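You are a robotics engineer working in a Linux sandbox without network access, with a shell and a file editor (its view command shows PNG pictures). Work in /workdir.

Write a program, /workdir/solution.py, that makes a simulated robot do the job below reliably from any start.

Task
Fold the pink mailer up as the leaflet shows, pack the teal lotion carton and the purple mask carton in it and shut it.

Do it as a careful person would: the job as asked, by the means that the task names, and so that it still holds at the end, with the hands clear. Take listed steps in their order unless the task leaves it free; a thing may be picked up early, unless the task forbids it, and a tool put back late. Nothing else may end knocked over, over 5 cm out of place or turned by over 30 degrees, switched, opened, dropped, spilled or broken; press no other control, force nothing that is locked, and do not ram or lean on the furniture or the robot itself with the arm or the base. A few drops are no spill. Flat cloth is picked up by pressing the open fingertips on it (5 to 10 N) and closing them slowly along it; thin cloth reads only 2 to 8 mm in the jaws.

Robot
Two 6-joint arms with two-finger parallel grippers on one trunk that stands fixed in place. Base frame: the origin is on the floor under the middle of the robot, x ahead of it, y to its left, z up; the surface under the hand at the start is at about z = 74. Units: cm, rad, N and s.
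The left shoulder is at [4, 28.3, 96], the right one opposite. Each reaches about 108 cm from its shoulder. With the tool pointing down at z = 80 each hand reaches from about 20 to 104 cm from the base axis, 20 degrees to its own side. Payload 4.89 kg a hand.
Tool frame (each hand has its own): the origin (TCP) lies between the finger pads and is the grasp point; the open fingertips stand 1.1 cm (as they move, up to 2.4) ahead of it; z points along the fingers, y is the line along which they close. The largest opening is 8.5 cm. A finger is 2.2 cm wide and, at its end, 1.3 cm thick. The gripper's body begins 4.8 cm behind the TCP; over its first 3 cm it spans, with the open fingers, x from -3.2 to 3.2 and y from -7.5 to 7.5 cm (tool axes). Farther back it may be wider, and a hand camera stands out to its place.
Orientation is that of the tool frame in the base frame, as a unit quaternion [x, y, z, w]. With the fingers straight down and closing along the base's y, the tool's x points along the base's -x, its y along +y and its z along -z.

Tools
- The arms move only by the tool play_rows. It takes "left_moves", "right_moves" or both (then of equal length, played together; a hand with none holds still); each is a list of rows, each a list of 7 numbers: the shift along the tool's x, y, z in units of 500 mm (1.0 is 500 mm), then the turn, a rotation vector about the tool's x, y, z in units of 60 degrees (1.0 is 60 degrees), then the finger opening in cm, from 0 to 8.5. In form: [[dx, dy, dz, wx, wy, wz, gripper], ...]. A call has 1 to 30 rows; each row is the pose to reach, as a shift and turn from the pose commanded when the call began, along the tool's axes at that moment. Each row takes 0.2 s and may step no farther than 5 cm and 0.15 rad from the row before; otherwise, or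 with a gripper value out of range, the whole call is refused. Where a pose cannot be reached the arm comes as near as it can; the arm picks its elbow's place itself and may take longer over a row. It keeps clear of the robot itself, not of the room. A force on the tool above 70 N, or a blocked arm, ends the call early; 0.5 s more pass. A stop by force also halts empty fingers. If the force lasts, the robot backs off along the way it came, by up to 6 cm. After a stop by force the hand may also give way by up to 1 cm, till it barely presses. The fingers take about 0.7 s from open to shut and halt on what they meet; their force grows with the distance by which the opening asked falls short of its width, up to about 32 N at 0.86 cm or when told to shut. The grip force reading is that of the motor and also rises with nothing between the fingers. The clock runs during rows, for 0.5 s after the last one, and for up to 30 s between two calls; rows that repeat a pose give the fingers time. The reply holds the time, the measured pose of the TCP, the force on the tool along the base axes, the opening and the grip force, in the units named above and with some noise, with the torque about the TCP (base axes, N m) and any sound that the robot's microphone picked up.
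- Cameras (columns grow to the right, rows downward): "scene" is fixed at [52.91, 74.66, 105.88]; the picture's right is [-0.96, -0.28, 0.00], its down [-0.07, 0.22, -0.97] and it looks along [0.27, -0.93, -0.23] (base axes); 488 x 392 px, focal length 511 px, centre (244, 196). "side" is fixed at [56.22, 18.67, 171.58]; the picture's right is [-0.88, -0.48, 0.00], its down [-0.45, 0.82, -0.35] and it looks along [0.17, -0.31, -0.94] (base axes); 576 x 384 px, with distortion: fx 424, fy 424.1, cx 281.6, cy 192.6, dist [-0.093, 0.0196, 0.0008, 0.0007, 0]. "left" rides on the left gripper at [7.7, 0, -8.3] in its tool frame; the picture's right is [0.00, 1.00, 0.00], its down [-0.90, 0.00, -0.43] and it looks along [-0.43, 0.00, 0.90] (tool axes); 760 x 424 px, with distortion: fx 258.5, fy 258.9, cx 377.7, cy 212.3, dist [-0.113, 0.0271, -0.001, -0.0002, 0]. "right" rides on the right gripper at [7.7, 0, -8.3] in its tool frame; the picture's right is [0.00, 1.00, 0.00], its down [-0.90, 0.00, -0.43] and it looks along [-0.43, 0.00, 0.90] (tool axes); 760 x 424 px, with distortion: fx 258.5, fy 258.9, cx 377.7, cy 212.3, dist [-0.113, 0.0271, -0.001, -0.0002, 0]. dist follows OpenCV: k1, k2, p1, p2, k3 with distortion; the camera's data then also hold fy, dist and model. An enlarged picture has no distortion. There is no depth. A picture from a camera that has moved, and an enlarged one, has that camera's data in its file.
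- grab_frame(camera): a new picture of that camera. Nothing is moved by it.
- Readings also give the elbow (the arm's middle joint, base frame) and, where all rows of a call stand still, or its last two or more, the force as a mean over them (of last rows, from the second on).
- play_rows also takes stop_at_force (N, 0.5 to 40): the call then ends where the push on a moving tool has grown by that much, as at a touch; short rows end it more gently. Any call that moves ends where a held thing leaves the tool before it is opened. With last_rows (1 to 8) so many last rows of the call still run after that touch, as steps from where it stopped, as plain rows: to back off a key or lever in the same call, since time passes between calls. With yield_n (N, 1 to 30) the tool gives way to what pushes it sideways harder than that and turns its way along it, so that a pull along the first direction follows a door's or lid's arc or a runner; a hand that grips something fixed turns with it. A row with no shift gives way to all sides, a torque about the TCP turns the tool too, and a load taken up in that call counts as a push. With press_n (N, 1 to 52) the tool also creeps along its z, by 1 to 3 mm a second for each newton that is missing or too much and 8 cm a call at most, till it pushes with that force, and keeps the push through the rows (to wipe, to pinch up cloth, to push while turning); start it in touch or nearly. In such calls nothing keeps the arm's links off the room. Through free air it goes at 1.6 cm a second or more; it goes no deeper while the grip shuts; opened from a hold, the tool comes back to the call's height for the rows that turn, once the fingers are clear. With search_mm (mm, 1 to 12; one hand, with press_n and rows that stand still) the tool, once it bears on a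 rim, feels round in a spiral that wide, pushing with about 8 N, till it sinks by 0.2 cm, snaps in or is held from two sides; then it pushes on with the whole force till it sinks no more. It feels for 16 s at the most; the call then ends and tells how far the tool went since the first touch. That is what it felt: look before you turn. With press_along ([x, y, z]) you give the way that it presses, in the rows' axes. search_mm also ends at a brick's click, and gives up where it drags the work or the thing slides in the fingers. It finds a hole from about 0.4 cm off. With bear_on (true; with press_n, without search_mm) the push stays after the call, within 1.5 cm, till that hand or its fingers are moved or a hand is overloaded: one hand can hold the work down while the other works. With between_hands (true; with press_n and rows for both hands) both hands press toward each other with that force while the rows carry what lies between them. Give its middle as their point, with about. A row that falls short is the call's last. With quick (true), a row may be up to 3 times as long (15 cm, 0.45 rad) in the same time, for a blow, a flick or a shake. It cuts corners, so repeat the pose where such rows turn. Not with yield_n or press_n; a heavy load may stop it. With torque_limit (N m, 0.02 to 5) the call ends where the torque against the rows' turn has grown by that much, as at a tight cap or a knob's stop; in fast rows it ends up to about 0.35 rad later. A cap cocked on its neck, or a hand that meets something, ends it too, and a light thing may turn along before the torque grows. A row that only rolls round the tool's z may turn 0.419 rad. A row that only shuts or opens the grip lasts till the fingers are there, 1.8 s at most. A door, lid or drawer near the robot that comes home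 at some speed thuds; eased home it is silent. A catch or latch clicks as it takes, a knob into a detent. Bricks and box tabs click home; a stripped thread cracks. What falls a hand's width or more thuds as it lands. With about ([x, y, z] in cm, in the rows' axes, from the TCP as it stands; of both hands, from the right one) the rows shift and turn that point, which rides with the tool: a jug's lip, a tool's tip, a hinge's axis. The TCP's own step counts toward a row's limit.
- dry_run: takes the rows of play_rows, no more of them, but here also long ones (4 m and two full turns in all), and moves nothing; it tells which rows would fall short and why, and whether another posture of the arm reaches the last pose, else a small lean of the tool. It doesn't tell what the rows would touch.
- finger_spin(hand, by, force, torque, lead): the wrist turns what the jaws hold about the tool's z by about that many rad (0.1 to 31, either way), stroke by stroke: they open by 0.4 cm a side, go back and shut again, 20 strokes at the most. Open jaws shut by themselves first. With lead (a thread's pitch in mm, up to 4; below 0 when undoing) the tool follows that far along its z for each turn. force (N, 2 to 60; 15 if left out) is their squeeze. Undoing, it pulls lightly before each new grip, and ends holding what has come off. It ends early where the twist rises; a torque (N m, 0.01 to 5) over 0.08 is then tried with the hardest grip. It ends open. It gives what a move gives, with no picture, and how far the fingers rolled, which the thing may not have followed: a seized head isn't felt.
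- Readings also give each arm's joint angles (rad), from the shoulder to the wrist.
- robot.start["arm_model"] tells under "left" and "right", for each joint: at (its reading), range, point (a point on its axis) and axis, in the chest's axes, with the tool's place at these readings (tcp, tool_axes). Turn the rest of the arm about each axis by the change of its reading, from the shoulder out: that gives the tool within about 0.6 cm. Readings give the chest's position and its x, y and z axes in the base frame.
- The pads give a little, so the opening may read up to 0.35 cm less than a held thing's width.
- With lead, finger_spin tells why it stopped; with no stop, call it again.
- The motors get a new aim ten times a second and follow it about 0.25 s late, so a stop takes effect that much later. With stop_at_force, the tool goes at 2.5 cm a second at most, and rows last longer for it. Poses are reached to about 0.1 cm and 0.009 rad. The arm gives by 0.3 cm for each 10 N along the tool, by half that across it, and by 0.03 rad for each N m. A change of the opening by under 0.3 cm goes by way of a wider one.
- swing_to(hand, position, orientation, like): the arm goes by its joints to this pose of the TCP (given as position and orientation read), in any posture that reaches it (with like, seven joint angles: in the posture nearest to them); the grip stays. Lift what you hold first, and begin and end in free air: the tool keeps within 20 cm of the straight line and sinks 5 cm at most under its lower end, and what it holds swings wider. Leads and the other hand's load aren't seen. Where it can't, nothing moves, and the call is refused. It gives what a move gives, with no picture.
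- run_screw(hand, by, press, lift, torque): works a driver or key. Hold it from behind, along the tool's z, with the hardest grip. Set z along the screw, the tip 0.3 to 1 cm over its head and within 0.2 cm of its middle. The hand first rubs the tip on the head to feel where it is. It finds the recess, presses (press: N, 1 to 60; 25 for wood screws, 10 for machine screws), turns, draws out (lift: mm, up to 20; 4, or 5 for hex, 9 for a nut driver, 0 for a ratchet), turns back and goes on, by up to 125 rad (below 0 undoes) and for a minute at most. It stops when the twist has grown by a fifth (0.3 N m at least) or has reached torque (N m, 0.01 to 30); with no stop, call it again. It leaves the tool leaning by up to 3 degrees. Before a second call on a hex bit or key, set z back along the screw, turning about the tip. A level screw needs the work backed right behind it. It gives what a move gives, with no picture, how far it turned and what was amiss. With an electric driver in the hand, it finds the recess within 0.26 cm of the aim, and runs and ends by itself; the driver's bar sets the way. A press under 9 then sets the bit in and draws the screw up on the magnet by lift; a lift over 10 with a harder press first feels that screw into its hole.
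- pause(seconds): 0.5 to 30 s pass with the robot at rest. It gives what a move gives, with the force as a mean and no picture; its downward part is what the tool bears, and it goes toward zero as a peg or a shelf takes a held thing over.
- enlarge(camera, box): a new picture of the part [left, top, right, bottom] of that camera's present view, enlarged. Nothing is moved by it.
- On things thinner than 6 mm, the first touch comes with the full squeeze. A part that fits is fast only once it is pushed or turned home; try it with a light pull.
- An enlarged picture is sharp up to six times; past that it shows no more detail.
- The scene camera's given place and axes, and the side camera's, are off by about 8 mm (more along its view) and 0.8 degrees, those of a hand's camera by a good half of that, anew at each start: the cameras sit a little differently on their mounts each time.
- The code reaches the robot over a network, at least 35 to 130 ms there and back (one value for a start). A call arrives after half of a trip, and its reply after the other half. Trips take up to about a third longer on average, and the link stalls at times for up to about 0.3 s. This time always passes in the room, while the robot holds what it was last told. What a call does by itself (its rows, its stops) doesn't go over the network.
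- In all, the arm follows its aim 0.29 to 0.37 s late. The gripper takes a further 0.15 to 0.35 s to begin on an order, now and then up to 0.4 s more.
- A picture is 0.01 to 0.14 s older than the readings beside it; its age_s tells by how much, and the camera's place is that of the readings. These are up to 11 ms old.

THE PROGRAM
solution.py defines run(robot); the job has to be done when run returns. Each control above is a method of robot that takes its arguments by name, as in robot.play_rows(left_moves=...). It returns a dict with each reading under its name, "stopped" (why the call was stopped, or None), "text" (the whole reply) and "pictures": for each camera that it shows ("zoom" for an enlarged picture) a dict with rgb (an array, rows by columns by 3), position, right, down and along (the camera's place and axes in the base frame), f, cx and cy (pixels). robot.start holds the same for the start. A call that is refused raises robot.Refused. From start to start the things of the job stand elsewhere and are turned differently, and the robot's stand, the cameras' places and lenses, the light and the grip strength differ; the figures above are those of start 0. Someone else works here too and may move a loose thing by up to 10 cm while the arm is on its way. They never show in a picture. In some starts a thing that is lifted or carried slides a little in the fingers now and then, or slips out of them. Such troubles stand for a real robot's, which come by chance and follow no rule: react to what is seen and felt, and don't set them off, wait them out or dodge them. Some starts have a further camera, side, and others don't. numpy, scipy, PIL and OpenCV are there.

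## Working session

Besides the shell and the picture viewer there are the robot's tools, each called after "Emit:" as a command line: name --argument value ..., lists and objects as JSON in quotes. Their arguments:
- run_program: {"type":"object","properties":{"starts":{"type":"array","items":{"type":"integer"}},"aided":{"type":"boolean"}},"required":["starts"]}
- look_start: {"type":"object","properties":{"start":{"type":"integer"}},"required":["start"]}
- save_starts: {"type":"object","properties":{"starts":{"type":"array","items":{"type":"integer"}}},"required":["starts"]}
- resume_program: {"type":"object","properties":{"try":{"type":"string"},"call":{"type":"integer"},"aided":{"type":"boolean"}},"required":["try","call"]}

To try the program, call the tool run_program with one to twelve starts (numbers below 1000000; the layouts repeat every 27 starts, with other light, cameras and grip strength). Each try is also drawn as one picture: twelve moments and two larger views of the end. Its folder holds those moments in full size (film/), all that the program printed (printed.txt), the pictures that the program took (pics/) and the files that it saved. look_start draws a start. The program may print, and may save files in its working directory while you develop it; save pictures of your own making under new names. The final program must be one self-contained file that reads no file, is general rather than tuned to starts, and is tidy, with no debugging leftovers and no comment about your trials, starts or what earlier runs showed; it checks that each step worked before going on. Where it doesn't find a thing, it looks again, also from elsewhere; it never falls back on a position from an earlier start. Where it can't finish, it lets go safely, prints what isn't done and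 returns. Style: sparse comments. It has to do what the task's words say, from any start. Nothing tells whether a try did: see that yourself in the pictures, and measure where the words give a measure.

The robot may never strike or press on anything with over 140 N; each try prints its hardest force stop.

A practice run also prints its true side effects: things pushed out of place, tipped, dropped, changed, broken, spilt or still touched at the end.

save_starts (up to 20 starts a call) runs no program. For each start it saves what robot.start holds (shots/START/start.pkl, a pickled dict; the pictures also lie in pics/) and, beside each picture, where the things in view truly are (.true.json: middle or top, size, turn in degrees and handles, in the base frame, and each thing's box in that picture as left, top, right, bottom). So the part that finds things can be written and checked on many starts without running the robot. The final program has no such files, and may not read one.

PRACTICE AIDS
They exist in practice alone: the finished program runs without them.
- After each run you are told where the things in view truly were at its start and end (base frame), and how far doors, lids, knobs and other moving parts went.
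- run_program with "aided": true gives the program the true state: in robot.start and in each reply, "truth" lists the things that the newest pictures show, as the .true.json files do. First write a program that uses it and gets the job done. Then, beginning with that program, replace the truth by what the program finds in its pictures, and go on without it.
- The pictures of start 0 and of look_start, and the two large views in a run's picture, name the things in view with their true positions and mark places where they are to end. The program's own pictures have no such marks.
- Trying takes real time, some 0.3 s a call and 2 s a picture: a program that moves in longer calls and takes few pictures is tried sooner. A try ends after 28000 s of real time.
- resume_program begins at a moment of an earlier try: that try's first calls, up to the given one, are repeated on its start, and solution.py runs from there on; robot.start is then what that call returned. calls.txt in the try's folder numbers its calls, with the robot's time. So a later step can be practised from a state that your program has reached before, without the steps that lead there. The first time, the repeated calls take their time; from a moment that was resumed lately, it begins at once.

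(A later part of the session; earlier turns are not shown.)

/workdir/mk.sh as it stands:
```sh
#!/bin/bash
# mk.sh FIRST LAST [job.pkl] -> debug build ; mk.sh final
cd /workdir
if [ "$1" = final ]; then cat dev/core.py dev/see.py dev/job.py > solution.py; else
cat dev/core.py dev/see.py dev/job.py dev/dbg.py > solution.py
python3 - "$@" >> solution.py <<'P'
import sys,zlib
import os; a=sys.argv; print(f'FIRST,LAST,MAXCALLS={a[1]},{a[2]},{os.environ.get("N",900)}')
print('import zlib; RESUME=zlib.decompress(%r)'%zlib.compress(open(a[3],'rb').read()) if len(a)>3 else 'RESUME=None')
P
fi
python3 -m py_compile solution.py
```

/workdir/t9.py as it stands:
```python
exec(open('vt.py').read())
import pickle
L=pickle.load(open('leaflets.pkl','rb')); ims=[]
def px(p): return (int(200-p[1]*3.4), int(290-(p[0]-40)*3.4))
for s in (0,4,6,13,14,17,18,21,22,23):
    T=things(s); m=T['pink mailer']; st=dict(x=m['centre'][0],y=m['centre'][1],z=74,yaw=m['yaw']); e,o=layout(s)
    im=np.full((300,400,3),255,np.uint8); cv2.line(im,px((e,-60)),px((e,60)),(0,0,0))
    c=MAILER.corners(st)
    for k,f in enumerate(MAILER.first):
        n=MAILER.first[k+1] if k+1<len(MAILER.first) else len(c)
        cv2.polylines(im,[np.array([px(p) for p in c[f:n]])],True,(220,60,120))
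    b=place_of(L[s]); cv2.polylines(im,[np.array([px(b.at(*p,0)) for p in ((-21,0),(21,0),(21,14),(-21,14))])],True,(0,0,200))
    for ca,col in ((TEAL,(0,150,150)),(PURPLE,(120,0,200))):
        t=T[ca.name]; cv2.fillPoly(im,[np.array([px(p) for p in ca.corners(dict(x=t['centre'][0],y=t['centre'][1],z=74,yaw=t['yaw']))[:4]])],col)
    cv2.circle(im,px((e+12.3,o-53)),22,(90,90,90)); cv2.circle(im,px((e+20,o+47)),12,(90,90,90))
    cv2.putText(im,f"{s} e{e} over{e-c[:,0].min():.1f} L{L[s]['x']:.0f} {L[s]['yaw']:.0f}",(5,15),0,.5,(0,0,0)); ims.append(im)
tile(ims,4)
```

```bash
cd /workdir && sed -n 420,820p dev/job.py; cat dev/dbg.py
```

```text
        now, goal = ({HAND[side]: self.on_board(state, 12 * side, side) for side in HAND} for state in (self.leaflet, self.home))
        self.arms.run({h: [shifted(pose, vec(-4, 0, 10)), shifted(pose, vec(-2, 0, 0))] for h, pose in now.items()})
        self.arms.move({h: [pose] for h, pose in goal.items()}, step=.7, stop_at_force=15)
        self.arms.run({h: [backed(self.arms.aim[h], 12)] for h in HANDS})

    def free_blank(self):
        def look():
            self.locate()
            return self.see_leaflet(self.views) or self.see_leaflet(self.tour(SURVEY[:1]))

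        if self.catch():
            self.persist('free the blank from the leaflet', self.pull_free, lambda: look() and not self.catch(), 5)
            for _ in range(2):
                if self.leaflet['x'] < self.home['x'] - 2 or abs(self.leaflet['yaw'] - self.home['yaw']) > 10:
                    self.put_leaflet_back()
                    look()

    def bring_to_edge(self):
        def in_place():
            blank = self.locate()
            off = blank.origin - self.reversed.origin
            self.see_leaflet(self.views)
            for carton in self.cartons:
                self.see_carton(carton, self.views, 12)
            return abs(wrap(blank.yaw - self.reversed.yaw)) < 6 and abs(off[0]) < 1.5 and abs(off[1]) < 2.5

        def stroke():
            self.free_blank()
            self.clear_way()
            self.slide(self.reversed)

        if not in_place():
            self.persist('slide the blank to the edge', stroke, in_place, 8)

    def carry(self):
        """Carry the mailer by its upright tuck flap to where its front wall overhangs the table."""
        arms, box, goal = self.arms, place_of(self.mailer), self.spot
        side = -1 if box.origin[1] > 0 else 1
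        hand, turn = HAND[side], wrap(goal.yaw - box.yaw)
        if abs(turn) > 150 and turn * side > 0:
            turn -= 360 * side
        rolls = [wrap(box.yaw + k) for k in (0, 180)]
        R = rz(min(rolls, key=lambda r: max(abs(r), abs(r + turn)) - .3 * side * r)) @ DOWN
        flap = MAILER.point(self.mailer, 'flap', 0, 26.5)
        arms.go(hand, shifted(arms.aim[hand], 6 * UP), tip(flap + 6 * UP, R, OPEN), tip(flap + 1 * UP, R, OPEN))
        arms.ease(hand, tip(flap - 3.2 * UP, R, OPEN))
        self.pinch(hand)
        held = box.local(arms.aim[hand][0]) * [1, 0, 1] + [0, 5.45, 0]
        way = [(Place(goal.origin, box.yaw + turn * t).at(*held) + 1.2 * UP, rz(turn * t) @ R, SHUT) for t in np.linspace(0, 1, 2 + int(abs(turn) / 16))]
        arms.go(hand, shifted(arms.aim[hand], 1.2 * UP), *way, shifted(way[-1], -1.2 * UP), step=1.6, turn=.1, settle=1, carrying=True)
        self.mailer.update(state_of(goal))
        arms.grip(hand, OPEN)
        arms.shift(hand, 7 * UP)

    def put_in_place(self, depth=3.5, angle=9):
        def in_place():
            off = place_of(self.mailer).origin - self.spot.origin
            return abs(off[0]) < depth and abs(off[1]) < 3.5 and abs(wrap(self.mailer['yaw'] - self.spot.yaw)) < angle

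        if not in_place() and max(abs(self.mailer.get(part, 0)) for part in ('lid', 'flap')) < 15:
            self.persist('carry the mailer into place', self.carry, lambda: self.locate() and in_place(), 4)
        return place_of(self.mailer)

    # Holding

    def pinch(self, hand):
        if not .1 < self.arms.grip(hand, SHUT) < .7:
            raise Trouble('the card is not between the fingers')

    def hold_front(self, side, slack=3., height=2.8, opening=4.5):
        """The hand opposite the working side pinches the front wall and presses the box down."""
        box = self.put_in_place()
        arms, frame, hand = self.arms, box.on(side), HAND[-side]
        pose = (*tip(frame.at(-2.7, -5.15, height), frame.tool(180, 30, -90), 4.5)[:2], opening)
        pose = swung(pose, box.at(0, -5.15, .12), box.dir(1, 0, 0), slack)
        lean = frame.dir(0, -6.1 * cos(min(self.mailer['front'] + slack, 90)), 0)
        arms.go(hand, shifted(backed(pose, 10), frame.dir(0, -1, 0)), shifted(backed(pose, 5), lean), step=2.5)
        arms.ease(hand, shifted(backed(pose, 2), lean), pose)
        self.pinch(hand)
        arms.bear(hand, 14)
        return self.confirm(HAND[side]).on(side)

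    def hold_top(self, side):
        """Two fingertips press on a side wall's outer edge, clear of the lid."""
        arms, frame, hand = self.arms, self.put_in_place().on(side), HAND[side]
        pose = tip(frame.at(9.45, -1.2, 6.2), frame.tool(0, 18, 90), 5)
        arms.go(hand, shifted(pose, frame.dir(4, 0, 8)), shifted(pose, .8 * UP), step=2.5, settle=1)
        arms.bear(hand, 20)
        return self.confirm(HAND[-side]).on(-side)

    def lift_off(self, hand):
        pose = self.arms.aim[hand]
        self.arms.go(hand, shifted(pose, .8 * UP), shifted(pose, 2 * UP), shifted(backed(pose, 6), 8 * UP))

    def let_go(self, hand, opening=4.5, back=9):
        self.arms.grip(hand, opening)
        self.arms.go(hand, backed(self.arms.aim[hand], back), step=2.5)

    # Folding

    def fold_wall(self, wall):
        """Lift the near wall where it overhangs the table and crease it well past upright."""
        arms, side = self.arms, -1 if self.mailer['y'] > 0 else 1
        pusher, holder = HAND[side], HAND[-side]
        length, x, low, overlap, turn = (21.45, -4.5, 56, 2.4, 180) if wall == 'back' else (6.05, -6.3, 35, 1.8, 0)
        frame = Place(place_of(self.mailer).origin, self.mailer['yaw'] - turn, side)
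        hold = against(frame.at(-13.4, 2.3, CARD), UP, frame.tool(180, 56, 90))
        arms.go(holder, shifted(hold, 10 * UP), shifted(hold, 1 * UP), settle=1)
        arms.bear(holder, 22)
        frame = Place(self.confirm(pusher).origin, self.mailer['yaw'] - turn, side)

        def push(angle, radius):
            normal = frame.dir(0, -sin(angle), -cos(angle))
            point = frame.at(x, -5.15 - radius * cos(angle), .12 + radius * sin(angle)) + normal * .12
            return against(point, normal, frame.tool(-90, np.interp(angle, [35, 80, 95, 150], [35, low, low, 35])))

        far = length - overlap + .9
        under = shifted(push(0, far), -(1.45 * overlap + 1.2) * UP)
        before = shifted(under, frame.dir(0, -3.5, 0))
        arms.go(pusher, shifted(before, 14 * UP), before, settle=1)
        arms.ease(pusher, under, short=1.2)
        arms.go(pusher, *[push(a, far) for a in (0, 15, 30, 45, 60, 75, 85)], *[push(a, 4.4) for a in range(90, 140, 8)], step=1.4)
        arms.go(pusher, push(165, 4.4), step=.4)
        arms.wait(10)
        arms.go(pusher, *[push(a, 4.4) for a in np.linspace(165, 70, 6)], backed(push(70, 4.4), 6), step=1.2)
        self.lift_off(holder)

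    def raise_wall(self, wall):
        def fold():
            if wall == 'front':
                self.put_in_place(.7, 4)
            elif not self.mailer.get(wall):
                self.bring_to_edge()
            self.fold_wall(wall)

        def upright():
            ears = {f'{h} {wall} ear': -12 for h in HANDS}
            self.locate(*[{wall: a, **ears} for a in (88, 70, 45)], {wall: 0, **dict.fromkeys(ears, 0)})
            return self.mailer[wall] > 80

        self.persist(f'fold the {wall} wall up', fold, upright)

    def fold_ears(self, frame):
        arms, hand = self.arms, HAND[frame.side]

        def push(end, angle):
            toward, lean, roll, radius, z = (-20, 12, 0, 3.2, 2.4) if end < 0 else (
                np.interp(angle, [45, 75, 110, 145], v) for v in
                ([0, -25, -55, -75], [48, 37, 26, 24], [90, 62, 25, 0], [3.9, 3.7, 3.2, 3.2], [1.9, 2.2, 2.4, 2.4]))
            normal = frame.dir(sin(angle), end * cos(angle), 0)
            point = frame.at(8.49 + radius * cos(angle), end * (5.3 - radius * sin(angle)), z) + normal * .12
            return against(point, normal, frame.tool(toward, lean, roll))

        start = shifted(push(1, -30), frame.dir(0, 2, 0))
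        outside = shifted(start, frame.dir(6, 0, 1))
        arms.go(hand, shifted(outside, frame.dir(4, -6, 6)), outside, start, step=2.5)
        arms.go(hand, *[push(1, a) for a in np.linspace(-30, 158, 13)], step=.8)
        arms.wait(5)
        arms.go(hand, *[push(1, a) for a in (140, 120, 100, 80)], step=.45)
        arms.shift(hand, frame.dir(2.3, 0, 0))
        start = shifted(push(-1, -30), frame.dir(0, -2, 0))
        arms.go(hand, shifted(arms.aim[hand], frame.dir(0, -2, 7)), shifted(start, 7 * UP), start, step=2.5)
        arms.go(hand, *[push(-1, a) for a in np.linspace(-30, 158, 13)], step=.8)
        arms.wait(5)
        arms.go(hand, *[push(-1, a) for a in (140, 120, 100, 80)], step=.45)
        arms.go(hand, shifted(arms.aim[hand], frame.dir(1.5, 0, 0)), shifted(arms.aim[hand], frame.dir(3.5, 0, 7)), step=2)

    def turn_ears_in(self, side):
        def fold():
            self.fold_ears(self.hold_front(side))
            self.let_go(HAND[-side])

        def folded():
            self.locate(*[on_side(side, {'front ear': a, 'back ear': b}) for a in (85, 20) for b in (85, 20)])
            return min(self.mailer[f'{HAND[side]} {wall} ear'] for wall in ('front', 'back')) > 60

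        self.persist(f'fold the {HAND[side]} ears in', fold, folded)

    def right_back_wall(self, frame):
        """Push the lid from behind until the back wall stands upright."""
        arms, hand = self.arms, HAND[frame.side]

        def push(angle):
            normal = frame.dir(0, sin(angle), -cos(angle))
            return against(frame.at(10.8, 5.15 + 11 * cos(angle), 11 * sin(angle)) + normal * .12, normal, frame.tool(0, 50, 90))

        outside = frame.dir(5, 0, 2)
        arms.go(hand, shifted(push(58), outside), push(58), *[push(a) for a in (70, 80, 90, 96)], step=2.5, settle=1)
        arms.go(hand, push(80), shifted(push(80), outside), step=2.5)

    def nudge_ears(self, frame):
        """An ear that has sprung out would jam the rising wall."""
        arms, hand = self.arms, HAND[frame.side]
        for y, z in ((-1.8, 7), (1.8, 0)):
            outside, inside = (against(frame.at(x, y, 2), frame.dir(1, 0, 0), frame.tool(-50, 28)) for x in (11, 7.9))
            arms.go(hand, shifted(outside, frame.dir(z / 3, 0, z)), outside, step=2.5)
            arms.go(hand, inside, step=.8, settle=2)
            arms.go(hand, shifted(inside, frame.dir(1.6, 0, 0)), step=.3)
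        arms.go(hand, outside, shifted(outside, frame.dir(4, -2, 4)))

    def roll_side(self, frame):
        """Raise the side wall, roll its inner wall over and press the tab into its slot."""
        arms, hand, holder = self.arms, HAND[frame.side], HAND[-frame.side]

        def lead(x, z, lean, grip):
            """Pose with the tip of the finger nearer the box at (x, z)."""
            R = rotv(np.cross(UP, frame.dir(1, 0, 0)) * np.radians(lean)) @ frame.tool(-90, 10)
            return tip(frame.at(x, -.6, z) + frame.dir(cos(lean), 0, -sin(lean)) * (grip / 2 + .375), R, grip)

        def raising(angle):
            lean, grip = np.interp(angle, [20, 90], [45, 28]), np.interp(angle, [45, 90], [0, 5.5])
            return lead(8.82 + 10.2 * cos(angle) + .5 * sin(angle), 10.2 * sin(angle) - .3 * cos(angle) - .3, lean, grip)

        def tucking(angle):
            lean, first = np.interp(angle, [0, 90, 135, 170], [28, 22, 12, 0]), min(angle, 90)
            gap = .12 + .375 * abs(cos(angle + lean))
            x = 8.82 - .68 * sin(first) - 4.1 * sin(angle) + gap * cos(angle)
            z = 6.22 + .68 * cos(first) + 4.1 * cos(angle) + gap * sin(angle)
            return lead(x, z + np.interp(angle, [150, 180], [-.3, .5]), lean, 5.5 if angle < 70 else min(5.5, (9.05 - x) / cos(lean) - .375))

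        level = (*arms.pose(holder), SHUT)
        pivot = frame.at(-8.9 if self.mailer.get(holder + ' outer') else -21.5, 0, 0)
        tilt = np.degrees(5.6 / np.linalg.norm(frame.at(21.6, 0, 0) - pivot))
        half, full = (swung(level, pivot, np.cross(frame.dir(1, 0, 0), UP), a) for a in (tilt / 2, tilt))
        under = lead(19.4, 2.1, 45, SHUT)
        outside = shifted(under, frame.dir(5.5, 0, 0))
        arms.go(hand, shifted(outside, 8 * UP), outside)
        arms.go(holder, half, full, step=.6, settle=1)
        arms.go(hand, under, step=1.5)
        arms.go(holder, half, level, step=.6)
        arms.bear(holder, 16)
        arms.go(hand, *[raising(a) for a in range(20, 91, 10)], step=1.2)
        for part in ((15, 30, 45), (60, 75, 90), (105, 120, 135)):
            arms.go(hand, *[tucking(a) for a in part], step=.5, settle=2)
        for rise in (0, .7, 1.4):
            for part in ((145, 155), (165, 172), (180,)):
                arms.go(hand, *[shifted(tucking(a), rise * UP) for a in part], step=.5, settle=2)
            if arms.grip(hand, .4) < 1.4:
                break
            arms.go(hand, *[shifted(tucking(a), (rise + .7) * UP) for a in (165, 150, 135)], step=.5, settle=2)
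        else:
            raise Trouble('the inner wall has not rolled in')
        arms.shift(hand, -1.5 * UP, step=.3, settle=2)
        arms.grip(hand, 3)
        arms.shift(hand, 6.5 * UP, step=2)

    def press_home(self, frame):
        arms, hand = self.arms, HAND[frame.side]
        pose = tip(frame.at(8.45, -.6, 6.4), frame.tool(-90, 10))
        arms.go(hand, shifted(pose, 2 * UP), settle=3)
        arms.go(hand, shifted(pose, -.85 * UP), step=.4, settle=3)
        arms.go(hand, shifted(pose, 1 * UP), shifted(pose, 7 * UP), step=1.5)

    def lock_side(self, side):
        def roll():
            frame = self.hold_front(side)
            if not self.mailer.get(HAND[-side] + ' outer'):
                self.right_back_wall(frame)
            self.nudge_ears(frame)
            self.roll_side(frame)
            self.let_go(HAND[-side])
            self.press_home(frame)

        def locked():
            others = [(0, 0, 0), (40, 0, 0), (50, 40, 40), (75, 50, 50)]
            self.locate(on_side(side, ROLLED), *[on_side(side, dict(zip(ROLLED, angles))) for angles in others])
            return self.mailer[HAND[side] + ' inner'] == ROLLED['inner'] and self.mailer[HAND[side] + ' outer'] > 85

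        self.persist(f'lock the {HAND[side]} side wall', roll, locked)

    def fold_wing(self, frame):
        arms, hand = self.arms, HAND[frame.side]

        def push(angle, radius=4.3):
            normal = frame.dir(sin(angle), cos(angle), 0)
            point = frame.at(7.7 + radius * cos(angle), np.interp(angle, [100, 170], [4.8, 5.6]) - radius * sin(angle), 11.6) + normal * .12
            toward, lean, roll = (np.interp(angle, [0, 20, 60, 100, 150], v) for v in
                                  ([0, 0, -25, -60, -85], [50, 46, 34, 26, 28], [90, 90, 60, 25, 0]))
            return against(point, normal, frame.tool(toward, lean, roll))

        start = shifted(push(0), frame.dir(0, 2.6, 0))
        outside = shifted(start, frame.dir(5, 0, 2))
        arms.go(hand, shifted(outside, frame.dir(3, -4, 4)), outside, start, step=2.5)
        for part in np.linspace(0, 180, 18).reshape(6, 3):
            arms.go(hand, *[push(a) for a in part], step=.8)
        arms.wait(4)
        out = shifted(push(85), frame.dir(2, 0, 0))
        arms.go(hand, *[push(a) for a in (160, 140, 120, 100, 85)], out, shifted(out, frame.dir(4, -3, 5)), step=1.2)

    def turn_wing_in(self, side):
        name = HAND[side] + ' wing'

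        def fold():
            self.fold_wing(self.hold_front(side, -1.5, 3.9, 2.8))
            self.let_go(HAND[-side], 2.5)

        self.persist(f'fold the {name} in', fold, lambda: self.locate(*[{name: a} for a in (96, 60, 25, 0)]) and self.mailer[name] > 84)

    def lid_angle(self):
        return self.mailer['back'] + self.mailer.get('lid', 0) - 90

    def fold_flap(self, frame):
        arms, hand = self.arms, HAND[frame.side]

        def hold(lid, lean, grip=SHUT):
            y, z = flap_crease(lid) + 2.2 * vec(-sin(lean), cos(lean))
            return (*tip(frame.at(1.5, y, z), frame.tool(-90, lean, 90), 7)[:2], grip)

        lid = max(self.lid_angle(), 0)
        lean = np.clip(lid + self.mailer.get('flap', 0), 0, 75)
        pinch = hold(lid, lean, 7)
        arms.go(hand, shifted(backed(pinch, 8), frame.dir(8, -4, 0)), backed(pinch, 6), step=2.5)
        arms.ease(hand, pinch)
        self.pinch(hand)
        way = [hold(lid + (-13 - lid) * t, lean + (81 - lean) * t) for t in np.linspace(0, 1, 13)]
        arms.go(hand, *way, step=1.5, turn=.1)
        arms.wait(8)
        arms.go(hand, hold(-8, 45), turn=.1)
        self.let_go(hand, 5)

    def shut_lid(self, frame):
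        arms, hand = self.arms, HAND[frame.side]

        def jaws(lid, flap=None, lean=0.):
            """One fingertip on the lid behind the flap's crease, the other on the flap or wide open."""
            crease, below, grip = flap_crease(lid), np.interp(lid, [0, 40], [1.3, 2.4]), OPEN
            back = crease + below * vec(sin(lid), -cos(lid)) + .12 * vec(cos(lid), sin(lid))
            if flap is not None:
                a = lid + flap
                span = back - crease - vec(.12 * cos(a) - 3.4 * sin(a), .12 * sin(a) + 3.4 * cos(a))
                lean, grip = np.degrees(np.arctan2(span[1], span[0])), np.linalg.norm(span)
            y, z = back - grip / 2 * vec(cos(lean), sin(lean))
            return tip(frame.at(0, y, z - np.interp(lid, [20, 50], [0, .45])), frame.tool(-90, lean, 90), grip)

        first = min(self.lid_angle() - 8, 45)
        above = shifted(jaws(first, lean=12), 7.5 * UP)
        arms.go(hand, shifted(above, frame.dir(8, -7, 2)), shifted(above, frame.dir(0, -4, 1)), above, step=2.5)
        arms.ease(hand, jaws(first))
        arms.go(hand, *[jaws(first + (50 - first) * t, lean=-14 * t ** .5) for t in np.linspace(0, 1, 7)], step=.8)
        for part in ((40, 52, 64, 75), (90, 100, 110)):
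            arms.go(hand, *[jaws(50, a) for a in part], step=.5, turn=.07, settle=1)
        arms.go(hand, jaws(55, 110), jaws(60, 110), jaws(65, 108), step=.5, turn=.07, settle=1)
        arms.go(hand, jaws(66, lean=20), *[jaws(a, lean=10) for a in (72, 80, 86, 91)], step=.5, turn=.07)
        arms.wait(10)
        arms.go(hand, shifted(arms.aim[hand], 2 * UP), step=1)
        arms.shift(hand, 12 * UP)

    def right_front_wall(self, frame):
        """The tuck flap spreads the front wall on its way in; push it back against the flap."""
        arms, hand = self.arms, HAND[frame.side]
        outside, home = (against(frame.at(0, y, 4.2), frame.dir(0, -1, 0), frame.tool(-90, 30)) for y in (-8.5, -5.1))
        arms.go(hand, shifted(outside, 7 * UP), outside, step=2.5)
        arms.touch(hand, home, newtons=12, step=.5)
        arms.wait(2)
        arms.go(hand, outside, shifted(outside, 9 * UP), step=1.5)

    def close(self):
        def shut():
            side = -1 if self.mailer['y'] > 0 else 1
            frame = self.hold_top(-side)
            if self.mailer.get('flap', 0) < 30:
                self.fold_flap(frame)
                self.glance(side, *LIDS[1:])
            if self.mailer['flap'] < 30:
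                raise Trouble('the tuck flap is not folded')
            self.shut_lid(frame)
            self.glance(side, *LIDS)
            if self.mailer['lid'] > 75:
                self.right_front_wall(frame)
            self.lift_off(HAND[-side])

        self.persist('shut the lid', shut, lambda: self.locate(*LIDS) and self.mailer['lid'] > 75)

    def steps(self):
        yield 'find the things', self.survey
        for wall in ('back', 'front'):
            yield f'fold the {wall} wall up', lambda: self.raise_wall(wall)
        for side in (1, -1):
            yield f'fold the {HAND[side]} ears in', lambda: self.turn_ears_in(side)
        for side in (-1, 1):
            yield f'lock the {HAND[side]} side wall', lambda: self.lock_side(side)
        for carton in (TEAL, PURPLE):
            yield f'pack the {carton.name}', lambda: self.pack(carton)
        for side in (1, -1):
            yield f'fold the {HAND[side]} wing in', lambda: self.turn_wing_in(side)
        yield 'shut the lid', self.close


def run(robot):
    job = Job(robot)
    steps = job.steps()
    for what, step in steps:
        try:
            step()
        except (Trouble, robot.Refused) as trouble:
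            print(f'Stopped: {trouble}. Not done: ' + ', '.join([what] + [later for later, _ in steps]) + '.')
            job.retreat()
            return
    print('The mailer is folded, packed and shut.')


# ---- debug layer
import sys as _sys, pickle as _pickle, time as _time
np.set_printoptions(precision=2, suppress=True, linewidth=170)
_LOG=open('log.txt','w',buffering=1); _T={}; _CALLS=[0]
_SH={'front wall':'F','back wall':'B','lid':'L','tuck flap':'T','right front ear':'rfe','left front ear':'lfe','right back ear':'rbe','left back ear':'lbe','right outer wall':'ro','left outer wall':'lo','right wall top':'rt','left wall top':'lt','right inner wall':'ri','left inner wall':'li','left lid wing':'lw','right lid wing':'rw'}
_ME={'front':'F','back':'B','lid':'L','flap':'T','right front ear':'rfe','left front ear':'lfe','right back ear':'rbe','left back ear':'lbe','right outer':'ro','left outer':'lo','right top':'rt','left top':'lt','right inner':'ri','left inner':'li','left wing':'lw','right wing':'rw'}
def _log(*a): print(*a,file=_LOG)
def _truth(r):
    t=r.get('truth') or []
    if isinstance(t,dict): t=t.get('things',t)
    return {x['name'].replace('pink mailer ',''):x for x in t}
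def _tstr(T):
    m=T.get('pink mailer')
    return (f"{m['centre']} {m['yaw']:.0f} t{m['tilt']:.0f} " if m else '')+' '.join(f"{s}={T[k]['now']:.0f}" for k,s in _SH.items() if k in T and abs(T[k]['now'])>.9)
def _cstr(T): return ' '.join(f"{k[:4]}{v['centre']}{v['yaw']:.0f}t{v['tilt']:.0f}" for k,v in T.items() if 'carton' in k)
def _where():
    f=_sys._getframe(2)
    while f and not isinstance(f.f_locals.get('self'),Job): f=f.f_back
    return f'{f.f_code.co_name}:{f.f_lineno}' if f else '?'
class _Spy:
    def __init__(s,r): s._r=r; s.start=r.start; s.Refused=r.Refused
    def __getattr__(s,n):
        def call(**k):
            if _CALLS[0]>MAXCALLS: raise SystemExit('call limit')
            _CALLS[0]+=1; r=getattr(s._r,n)(**k); T=_truth(r)
            if n=='grab_frame': _T.update(T)
            elif n=='dry_run': _log(f'#{_CALLS[0]} dry',_where(),*k,r['text'][:110].replace('\n',' '))
            elif n!='enlarge':
                w=_where(); f=' '.join(f"{h[0]}F{np.round(r.get(h+'_mean force',r[h+'_ft_force']),0)}g{r[h+'_opening']:.2f}" for h in HANDS)
                z=' '.join(f"{h[0]}{np.round(r[h+'_position'],1)}" for h in HANDS if h+'_moves' in k)
                _log(f"#{_CALLS[0]} t{r['time']:.0f} {w} {z} {f} | {_tstr(T)}",_cstr(T) if w[:3] in('pic','par','put') else '',r.get('heard') or '',('STOP '+r['stopped'][:90]) if r['stopped'] else '',*[x[:60] for x in r if 'reach' in x])
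            return r
        return call
_fit=fit; _Q=[]
def fit(shape,views,guess,spread,*a,**k):
    st,q=_fit(shape,views,guess,spread,*a,**k); _Q.append(round(float(q),2)); return st,q
def _mstr(m): return f"[{m['x']:.2f} {m['y']:.2f}] {wrap(m['yaw']):.1f} "+' '.join(f"{s}={m[k]:.0f}" for k,s in _ME.items() if abs(m.get(k,0))>.9)
def _wrap(name,after):
    old=getattr(Job,name)
    def new(self,*a,**k):
        _Q.clear(); t=_time.time(); r=old(self,*a,**k); after(self,r,a,_time.time()-t); return r
    setattr(Job,name,new)
def _m(self,r,a,dt):
    _log(f'  SEE {r} n{len(a[0])} q{_Q} {dt:.1f}s',_mstr(self.mailer),'\n   TRUE',_tstr(_T))
def _c(self,r,a,dt):
    c=self.cartons[a[0]]; t=_T.get(a[0].name,{})
    _log(f"  SEE {a[0].colour} {r} q{_Q} [{c['x']:.2f} {c['y']:.2f}] {c['yaw']:.1f} TRUE",t.get('centre'),t.get('yaw'))
_wrap('see_leaflet',lambda s,r,a,dt:_log('  LEAF',r,_Q,s.leaflet and _mstr(s.leaflet),s.catch() and np.round(s.catch(),1))); _wrap('see_mailer',_m); _wrap('see_carton',_c)
_wrap('survey',lambda s,r,a,dt:_log('  SURVEY',_Q,_mstr(s.mailer),'edge',round(s.edge,2),'centre',s.spot.origin[1],*[c.mount for c in s.cameras.values()]))
_print=print; _NP=[0]
def print(*a,**k):
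    _print(*a,**k)
    if 'file' not in k: _print('PRINT',*a,file=_LOG)
def _save(job,k):
    d={n:v for n,v in job.__dict__.items() if n in('top','mailer','edge','clutter','leaflet','home')}
    d['cams']={h:(c.mount,c.white) for h,c in job.cameras.items()}; d['cartons']={c.colour:v for c,v in job.cartons.items()}
    d['spot']=job.spot and (job.spot.origin,job.reversed.origin); _pickle.dump(d,open(f'job{k}.pkl','wb'))
_run=run
def run(robot):
    steps=Job.steps
    def some(job):
        if RESUME:
            d=_pickle.loads(RESUME); cams=d.pop('cams'); job.__dict__.update(d)
            for h,(m,w) in cams.items(): job.cameras[h].mount,job.cameras[h].white=m,w
            job.cartons={c:d['cartons'][c.colour] for c in (TEAL,PURPLE) if c.colour in d['cartons']}
            job.spot,job.reversed=Place(d['spot'][0],-90),Place(d['spot'][1],90); job.locate()
        for k,(what,step) in enumerate(steps(job)):
            if FIRST<=k<=LAST:
                _save(job,k); _log(f'=== step {k} {what} after call {_CALLS[0]}'); yield what,step
        _save(job,LAST+1)
    Job.steps=some
    _run(_Spy(robot))
```

```bash
cd /workdir; cat dev/x5.py; cat wl.sh; ls runs | tail -25 | tr '\n' ' '; python3 -c "import mujoco" 2>&1 | tail -1; nproc
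```

```text
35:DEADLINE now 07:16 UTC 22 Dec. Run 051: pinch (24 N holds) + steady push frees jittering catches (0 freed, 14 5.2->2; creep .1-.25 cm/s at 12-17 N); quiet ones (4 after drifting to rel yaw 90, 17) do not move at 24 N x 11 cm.

def _corner(self, side):
    firm = Plan.distance(~Plan.cover(MAILER, self.mailer)) > 1.8
    return vec(*Plan.grid[firm][np.argmin((Plan.x + .3 * side * Plan.y)[firm])], self.top + CARD / 2)
def _look(self):
    self.locate()
    return self.see_leaflet(self.views) or self.see_leaflet(self.tour(SURVEY[:1]))
def _tr(self):
    m = _truth(self.arms.last).get('pink mailer')
    return f"{m['centre'][0]},{m['centre'][1]},{m['yaw']:.0f}" if m else ''
def _wiggle(self):
    arms = self.arms
    side = 1 if self.leaflet['y'] > self.mailer['y'] else -1
    hand, pusher = HAND[side], HAND[-side]
    for _ in range(4):
        blank = place_of(self.mailer)
        draw = _corner(self, side)[0] - self.edge + 2.8
        _log('  NOTE draw', round(draw, 1))
        if draw < .8: break
        try: self.slide(Place(blank.origin - vec(1.15 * draw, 0, 0), blank.yaw))
        except Trouble: self.retreat()
        _look(self)
        if not self.catch(): raise SystemExit('FREE by dragging')
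    P = _corner(self, side)
    for toward, lean in ((-22, 84), (-22, 76), (-15, 70), (-40, 70)):
        R = self.spot.on(side).tool(toward, lean, toward)
        pinch = (*tip(P + 1.4 * R[:, 2], R)[:2], 5)
        way = shifted(backed(pinch, 5), 14 * UP), backed(pinch, 5)
        if arms.reaches(hand, *way, pinch): break
    _log('  NOTE pinch', P, toward, lean)
    arms.go(hand, *way)
    arms.ease(hand, pinch)
    self.pinch(hand)
    def look():
        arms.go(pusher, tip(place_of(self.leaflet).at(-side * 10, -18, 24), self.spot.on(-side).tool(-50, 25)), settle=2)
        views = self.look(pusher); self.see_mailer(views); self.see_leaflet(views)
        if not self.catch(): raise SystemExit('FREE')
    def push(s, calls, rows, high):
        board, (along, depth) = place_of(self.leaflet), self.catch()
        s = np.clip(along + s, -19, 19)
        pose = self.on_board(self.leaflet, s, -side)
        u = unit((board.at(s, 0, 0) - P) * [1, 1, 0])
        arms.go(pusher, *[shifted(pose, -5 * u + 8 * UP)] * high, shifted(pose, -(2 if high else 4) * u), step=3)
        out = []
        for _ in range(calls):
            why = arms.move({pusher: [arms.aim[pusher]]}, settle=rows - 1, press_n=25, press_along=[float(v) for v in u @ pose[1]], bear_on=True)
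            d = arms.pose(pusher)[0] - pose[0]
            out.append(f"{d @ u:.2f} A{arms.force(hand) @ u:.0f} B{-arms.force(pusher) @ u:.0f},{arms.force(pusher)[2]:.0f} [{_tr(self)}]" + ('!' if why else ''))
            if why or d @ u > 6 or arms.opening(hand) < .1: break
        _log(f'  PULL s{s:.0f}', ' | '.join(out))
        arms.aim[pusher] = (*arms.pose(pusher), 0)
        arms.move({pusher: [shifted(arms.aim[pusher], -2 * u), shifted(pose, -5 * u + UP)]}, step=2)
        if arms.opening(hand) < .1: raise SystemExit('pinch lost')
    look()
    push(0, 6, 30, 1)
    look()
    for k in range(3):
        for j, s in enumerate((11, -11, 11, -11)):
            push(s, 2, 12, j == 0)
        look()
    raise SystemExit('caught')
def _fb(self):
    try: _wiggle(self)
    except Trouble as t: raise SystemExit(str(t))
Job.free_blank = _fb
#!/bin/bash
# wl.sh run... -> tugs with relative poses
for r in "$@"; do echo "== $r"; python3 - /workdir/runs/$r <<'P'
import sys,re,numpy as np
m=None
for l in open(sys.argv[1]+'/log.txt'):
    r=re.match(r'  SEE True n\d.*s \[(\S+) (\S+)\] (\S+)',l)
    if r: m=list(map(float,r.groups()))
    r=re.match(r'  LEAF True \[(\S+)\] \[(\S+) (\S+)\] (\S+)\s+(.*)',l)
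    if r and m:
        x,y,a=map(float,r.groups()[1:4]); c,s=np.cos(np.radians(a)),np.sin(np.radians(a)); dx,dy=m[0]-x,m[1]-y
        print(f'L[{x:.0f} {y:.0f} {a:.0f}] rel [{c*dx+s*dy:.1f} {-s*dx+c*dy:.1f}] {(m[2]-a+180)%360-180:.1f} {r.group(5)}')
    if re.match(r'  (TUG|PULL|NOTE)|PRINT',l): print(re.sub(r' +',' ',l.rstrip())[:330])
P
done
047_start8 048_start0 048_start14 048_start17 048_start22 048_start23 048_start4 049_start0 049_start14 049_start17 049_start22 050_start0 050_start13 050_start14 050_start22 050_start4 051_start0 051_start14 051_start17 051_start4 052_start13 052_start17 052_start18 052_start23 052_start4 2
```

```bash
cd /workdir && ./wl.sh 051_start0 051_start14 051_start4 051_start17 052_start4 052_start17 | cut -c1-260; python3 t9.py
```

```text
== 051_start0
L[100 -1 -89] rel [4.0 -22.5] 27.3 [-3.4  3.8]
 NOTE draw 9.2
L[92 -0 -90] rel [4.4 -22.4] 27.8 [-3.2  3.8]
 NOTE draw 1.7
L[91 -0 -90] rel [4.5 -22.4] 27.9 [-3.1  3.8]
 NOTE draw 0.7
 NOTE pinch [56. -0.5 74.12] -22 84
L[91 -1 -89] rel [4.0 -22.4] 26.2 [-3.1  4. ]
 PULL s-3 1.38 A10 B17,5 [69.2,-5.3,-63] | 2.07 A12 B23,8 [69.5,-5.3,-63] | 2.78 A12 B23,8 [69.7,-5.4,-63] | 3.41 A12 B23,9 [70.0,-5.5,-64] | 3.69 A12 B24,10 [70.3,-5.6,-64] | 3.89 A12 B24,9 [70.5,-5.7,-64]
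L[94 -1 -92] rel [5.8 -23.7] 27.5 [-1.3  2.5]
 PULL s10 1.99 A4 B6,4 [70.2,-6.2,-66] | 4.09 A8 B11,8 [70.3,-6.2,-66]
 PULL s-12 -3.19 A13 B19,10 [71.7,-2.9,-52] | -1.81 A13 B18,11 [71.8,-2.4,-51]
 PULL s10 3.93 A1 B-1,0 [71.6,-2.4,-50] | 5.24 A1 B-1,0 [71.6,-2.4,-50]!
 PULL s-12 -1.50 A9 B11,4 [72.0,-2.0,-49] | 0.51 A11 B13,6 [72.2,-0.7,-44]
L[97 8 -55] rel [-6.6 -25.3] 11.9 [-8.1  1.8]
 PULL s3 1.14 A8 B10,4 [72.2,-0.5,-43] | 5.11 A4 B3,2 [72.1,0.4,-39]
 PULL s-19 3.45 A2 B-0,-0 [72.1,0.4,-39] | 8.59 A2 B1,1 [72.1,0.4,-39]
 PULL s3 3.52 A1 B-1,0 [72.1,0.4,-39] | 7.95 A1 B-1,0 [72.1,0.4,-39]!
 PULL s-19 3.23 A1 B-0,-0 [72.0,0.4,-39] | 10.54 A1 B-0,0 [72.0,0.4,-39]
L[102 16 -59] rel [-2.4 -33.9] 20.4 None
== 051_start14
L[100 12 -99] rel [-3.1 -17.5] -106.0 [1.3 4.4]
 NOTE draw 3.7
L[97 12 -99] rel [-3.6 -17.0] -108.0 [1.4 4.8]
 NOTE draw 1.7
L[96 12 -98] rel [-2.7 -16.9] -105.6 [1.7 5. ]
 NOTE draw 0.2
 NOTE pinch [60.5 22. 74.12] -22 84
L[97 11 -90] rel [-4.0 -16.5] -110.0 [1.6 5.2]
 PULL s2 1.42 A16 B19,7 [79.9,15.3,162] | 3.19 A17 B22,14 [80.2,15.6,163] | 4.40 A17 B22,16 [80.5,15.8,164]!
L[100 13 -72] rel [-8.2 -17.8] -127.8 [1.5 2. ]
 PULL s12 -0.20 A6 B8,4 [80.5,16.0,164]!
== 051_start4
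L[93 -17 -88] rel [-12.3 -17.1] 68.1 [-6.4  4.5]
 NOTE draw 5.7
L[92 -17 -87] rel [-11.6 -16.8] 70.7 [-6.2  5. ]
 NOTE draw 5.2
L[88 -16 -86] rel [-9.5 -16.5] 77.3 [-5.8  5.5]
 NOTE draw 1.2
L[87 -16 -87] rel [-6.3 -16.0] 87.6 [-5.6  5.6]
 NOTE draw 0.2
 NOTE pinch [50.5 -7. 74.12] -22 84
L[87 -15 -87] rel [-5.5 -15.8] 89.4 [-5.3  5.7]
 PULL s-5 0.58 A18 B20,2 [71.8,-10.4,3] | 0.62 A23 B25,3 [71.8,-10.4,3] | 0.62 A24 B25,3 [71.8,-10.3,3] | 0.64 A24 B25,3 [71.8,-10.3,3] | 0.65 A24 B25,3 [71.8,-10.3,3] | 0.66 A24 B25,3 [71.8,-10.3,3]
L[87 -15 -87] rel [-5.6 -15.6] 89.5 [-5.4  5.9]
 PULL s6 0.66 A13 B16,2 [71.6,-10.5,3] | 0.78 A21 B24,4 [71.7,-10.5,3]
 PULL s-16 0.11 A11 B12,1 [71.6,-10.2,3] | 0.24 A21 B24,3 [71.7,-10.2,3]
 PULL s6 0.33 A9 B10,1 [71.6,-10.4,3] | 0.58 A21 B24,3 [71.7,-10.4,3]
 PULL s-16 0.23 A10 B11,1 [71.6,-10.1,3] | 0.35 A20 B24,3 [71.7,-10.1,3]
L[87 -15 -87] rel [-5.7 -15.7] 89.4 [-5.5  5.9]
 PULL s6 0.13 A14 B16,2 [71.6,-10.4,3] | 0.36 A22 B24,3 [71.7,-10.4,3]
 PULL s-16 0.14 A11 B12,1 [71.6,-10.0,3] | 0.28 A20 B24,3 [71.7,-10.0,3]
 PULL s6 0.29 A9 B10,1 [71.6,-10.3,4] | 0.49 A20 B24,3 [71.7,-10.3,4]
 PULL s-16 0.32 A10 B12,1 [71.7,-10.0,3] | 0.42 A20 B24,3 [71.7,-10.0,3]
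L[87 -15 -86] rel [-5.8 -15.7] 89.2 [-5.5  5.9]
 PULL s5 0.26 A14 B16,2 [71.7,-10.2,4] | 0.33 A21 B24,3 [71.7,-10.2,4]
 PULL s-17 0.24 A10 B12,1 [71.6,-9.9,4] | 0.38 A20 B24,3 [71.8,-9.9,4]
 PULL s5 0.50 A9 B10,1 [71.6,-10.1,4] | 0.73 A20 B23,3 [71.7,-10.1,4]
 PULL s-17 0.03 A11 B12,1 [71.7,-9.8,4] | 0.14 A20 B24,3 [71.8,-9.8,4]
L[87 -15 -86] rel [-5.7 -15.6] 89.5 [-5.6  5.9]
== 051_start17
L[95 -0 -102] rel [-11.1 -19.1] 21.1 [-13.9   7.7]
 NOTE draw 12.7
L[85 1 -99] rel [-10.9 -19.1] 21.4 [-13.8   7.7]
 NOTE draw 1.7
L[84 1 -99] rel [-10.9 -19.1] 21.5 [-13.8   7.7]
 NOTE draw 0.2
 NOTE pinch [55.5 23.5 74.12] -22 84
L[84 1 -98] rel [-10.8 -19.2] 21.2 [-13.7   7.6]
 PULL s-14 0.46 A18 B21,4 [67.3,14.7,-77] | 0.50 A23 B25,5 [67.3,14.7,-77] | 0.54 A24 B25,5 [67.3,14.7,-77] | 0.57 A23 B25,5 [67.3,14.7,-77] | 0.62 A23 B25,5 [67.3,14.7,-77] | 0.65 A23 B25,5 [67.3,14.7,-77]
L[85 1 -98] rel [-11.1 -19.3] 20.6 [-13.8   7.5]
 PULL s-3 0.26 A14 B18,3 [67.2,14.5,-77] | 0.49 A23 B24,6 [67.3,14.6,-77]
 PULL s-19 0.38 A10 B12,2 [67.4,14.8,-77] | 0.53 A23 B25,5 [67.5,14.9,-77]
 PULL s-3 0.55 A8 B11,3 [67.3,14.6,-77] | 0.75 A23 B24,6 [67.4,14.6,-77]
 PULL s-19 0.31 A11 B13,2 [67.5,14.9,-76] | 0.42 A23 B24,4 [67.6,14.9,-76]
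L[85 1 -96] rel [-11.5 -19.4] 19.6 [-14.    7.4]
 PULL s-3 0.31 A15 B18,5 [67.5,14.6,-76] | 0.46 A23 B25,7 [67.5,14.6,-76]
 PULL s-19 0.28 A10 B13,3 [67.7,14.9,-76] | 0.38 A23 B25,5 [67.7,14.9,-76]
 PULL s-3 0.58 A7 B10,3 [67.6,14.6,-76] | 0.79 A22 B24,7 [67.6,14.7,-76]
 PULL s-19 0.31 A10 B12,3 [67.8,14.9,-75] | 0.43 A23 B25,5 [67.8,15.0,-75]
L[86 2 -94] rel [-11.8 -19.6] 18.9 [-14.1   7.3]
 PULL s-3 0.34 A15 B18,5 [67.8,14.7,-75] | 0.49 A24 B25,7 [67.8,14.7,-75]
 PULL s-19 0.35 A10 B13,3 [67.9,15.0,-75] | 0.45 A23 B24,5 [68.0,15.0,-75]
 PULL s-3 0.48 A8 B11,3 [67.8,14.8,-75] | 0.72 A22 B24,7 [67.9,14.8,-75]
 PULL s-19 0.38 A10 B12,3 [68.1,15.1,-74] | 0.51 A23 B25,5 [68.1,15.2,-74]
L[87 2 -92] rel [-12.0 -19.7] 18.3 [-14.2   7.2]
== 052_start4
L[93 -17 -88] rel [-12.6 -17.3] 67.4 [-6.5  4.3]
L[93 -17 -89] rel [-6.1 -16.2] 89.4 [-6.   5.3]
 PULL d13 s-19 a[-6. 8.] -0.50 A-7,49 B15 [77.2,-10.8,0] | 1.01 A12,47 B34 [78.3,-10.7,0] | 1.97 A16,47 B40 [79.2,-10.5,-1] | 2.13 A18,48 B44 [79.3,-10.5,-1] | 2.19 A21,48 B45 [79.4,-10.5,-1] | 2.22 A21,48 B46 [79.4,-10.5,-1] | 2.25 A22,48 B46 [79.4,-10.5,-1]
L[95 -17 -90] rel [-5.7 -16.2] 89.7 [-5.6  5.3]
 PULL d-16 s11 a[-6. -8.] -0.31 A-8,49 B14 [78.6,-10.9,0] | 1.19 A11,47 B33 [79.6,-11.2,1] | 2.18 A17,47 B39 [80.4,-11.5,2] | 2.36 A17,48 B44 [80.5,-11.5,2] | 2.47 A19,48 B46 [80.6,-11.5,2] | 2.51 A20,48 B46 [80.6,-11.5,2] | 2.54 A20,48 B46 [80.6,-11.5,2]
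L[96 -17 -89] rel [-6.2 -16.1] 89.2 [-5.9  5.4]
 PULL d13 s-19 a[-6. 8.] -0.07 A-7,48 B14 [79.8,-11.1,0] | 1.35 A11,47 B34 [80.9,-11.0,0] | 2.23 A16,48 B40 [81.7,-10.8,0] | 2.40 A19,48 B45 [81.8,-10.8,-1] | 2.46 A20,48 B46 [81.8,-10.8,-1] | 2.47 A21,48 B46 [81.9,-10.8,-1]
L[97 -17 -90] rel [-5.9 -16.2] 89.7 [-5.8  5.3]
 PULL d-16 s11 a[-6. -9.] -0.22 A-9,48 B13 [81.0,-11.1,0] | 1.33 A10,47 B33 [82.1,-11.4,1] | 2.41 A16,48 B39 [83.0,-11.7,2] | 2.58 A18,47 B44 [83.1,-11.8,2] | 2.67 A19,48 B46 [83.1,-11.8,2] | 2.72 A20,49 B45 [83.2,-11.8,2] | 2.74 A20,49 B45 [83.2,-11.8,2]
L[99 -18 -89] rel [-6.4 -16.5] 89.8 [-6.3  5. ]
== 052_start17
L[95 -0 -102] rel [-11.0 -19.1] 21.2 [-13.9   7.7]
 PULL d5 s-19 a[-6. -0.] 0.28 A-6,48 B11 [79.2,14.5,-81] | 1.51 A9,47 B33 [80.1,14.5,-82] | 2.35 A14,48 B39 [81.0,14.4,-82] | 3.24 A15,48 B39 [81.8,14.4,-82] | 4.13 A15,48 B38 [82.6,14.3,-82] | 5.06 A15,48 B38 [83.5,14.2,-83]
L[99 -1 -103] rel [-10.8 -19.2] 21.8 [-13.9   7.6]
 PULL d-16 s3 a[-0. -9.] 0.11 A-7,50 B13 [83.1,14.2,-81] | 1.70 A11,47 B35 [84.0,13.7,-80] | 2.54 A18,48 B42 [84.3,13.6,-80] | 3.04 A22,49 B43 [84.5,13.5,-80] | 3.37 A25,48 B44 [84.6,13.5,-80] | 3.70 A26,48 B45 [84.6,13.5,-80] | 4.00 A28,49 B45 [84.7,13.4,-80]
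L[103 -2 -95] rel [-13.2 -19.6] 16.2 [-14.6   7.4]
 PULL d4 s-19 a[-6. -0.] 0.65 A-5,48 B9 [85.1,13.4,-79] | 2.24 A13,48 B31 [86.3,13.4,-80] | 3.46 A20,48 B36 [87.4,13.4,-81] | 4.66 A22,48 B35 [88.5,13.3,-81]
L[106 -1 -94] rel [-13.3 -19.6] 15.9 [-14.5   7.3]
 PULL d-18 s5 a[ 6. -8.] 0.44 A-6,49 B12 [87.9,13.2,-77] | 0.96 A4,48 B24 [88.2,13.1,-77]!
L[107 -1 -93] rel [-13.4 -20.0] 15.9 [-14.7   7. ]
```

View /workdir/m.png

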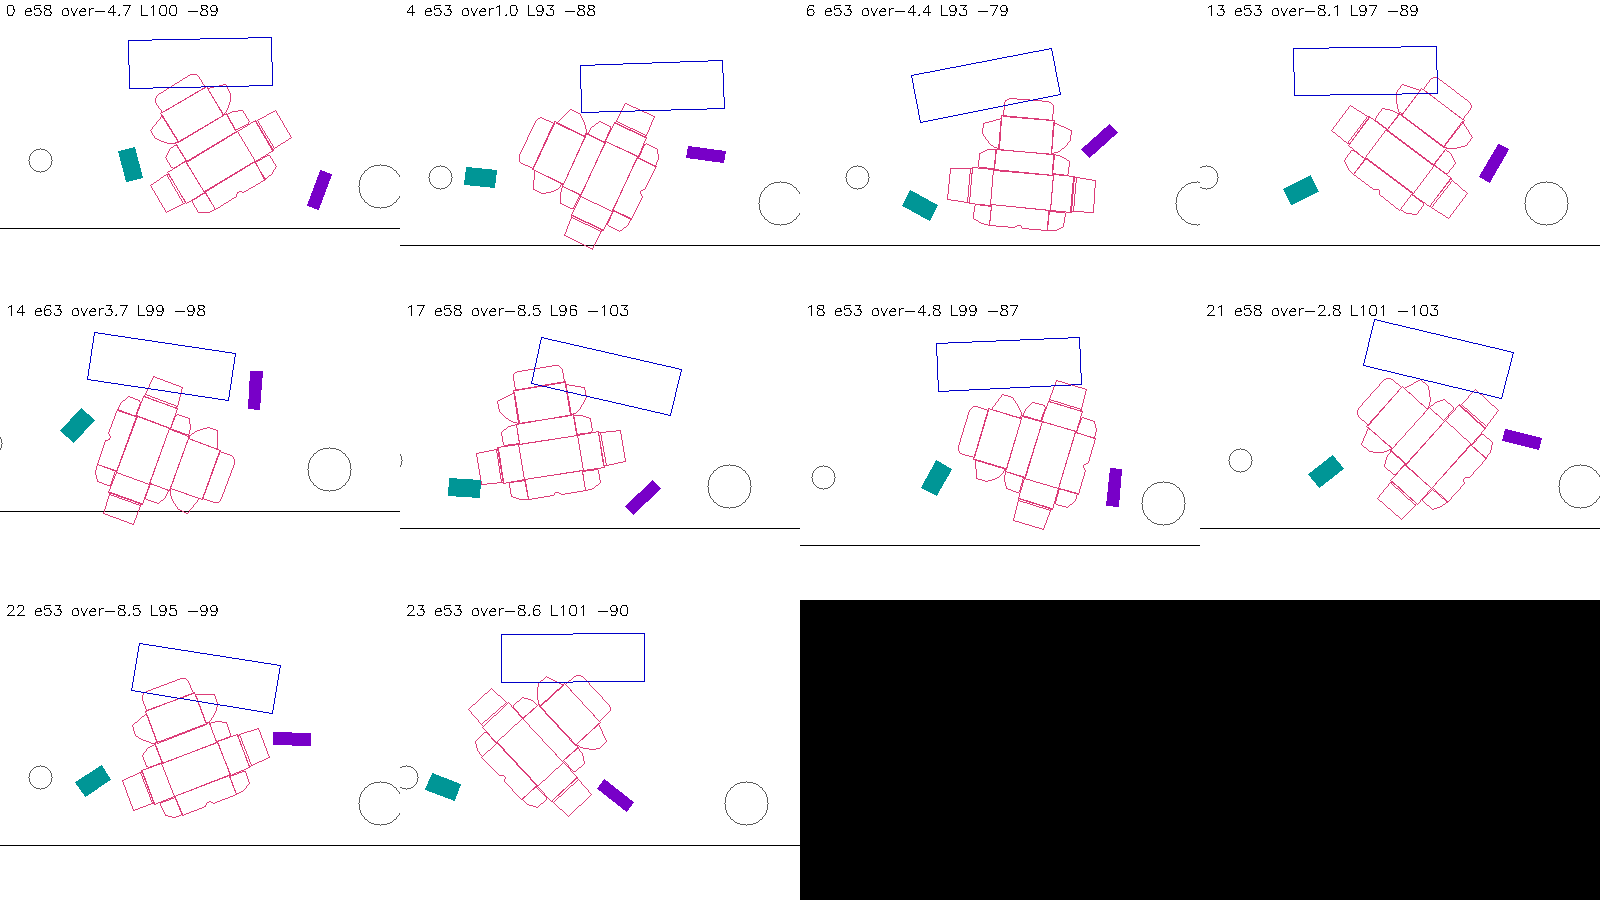

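```bash
cd /workdir && ./mk.sh final && wc solution.py
```

```text
 1359  7778 64788 solution.py
```

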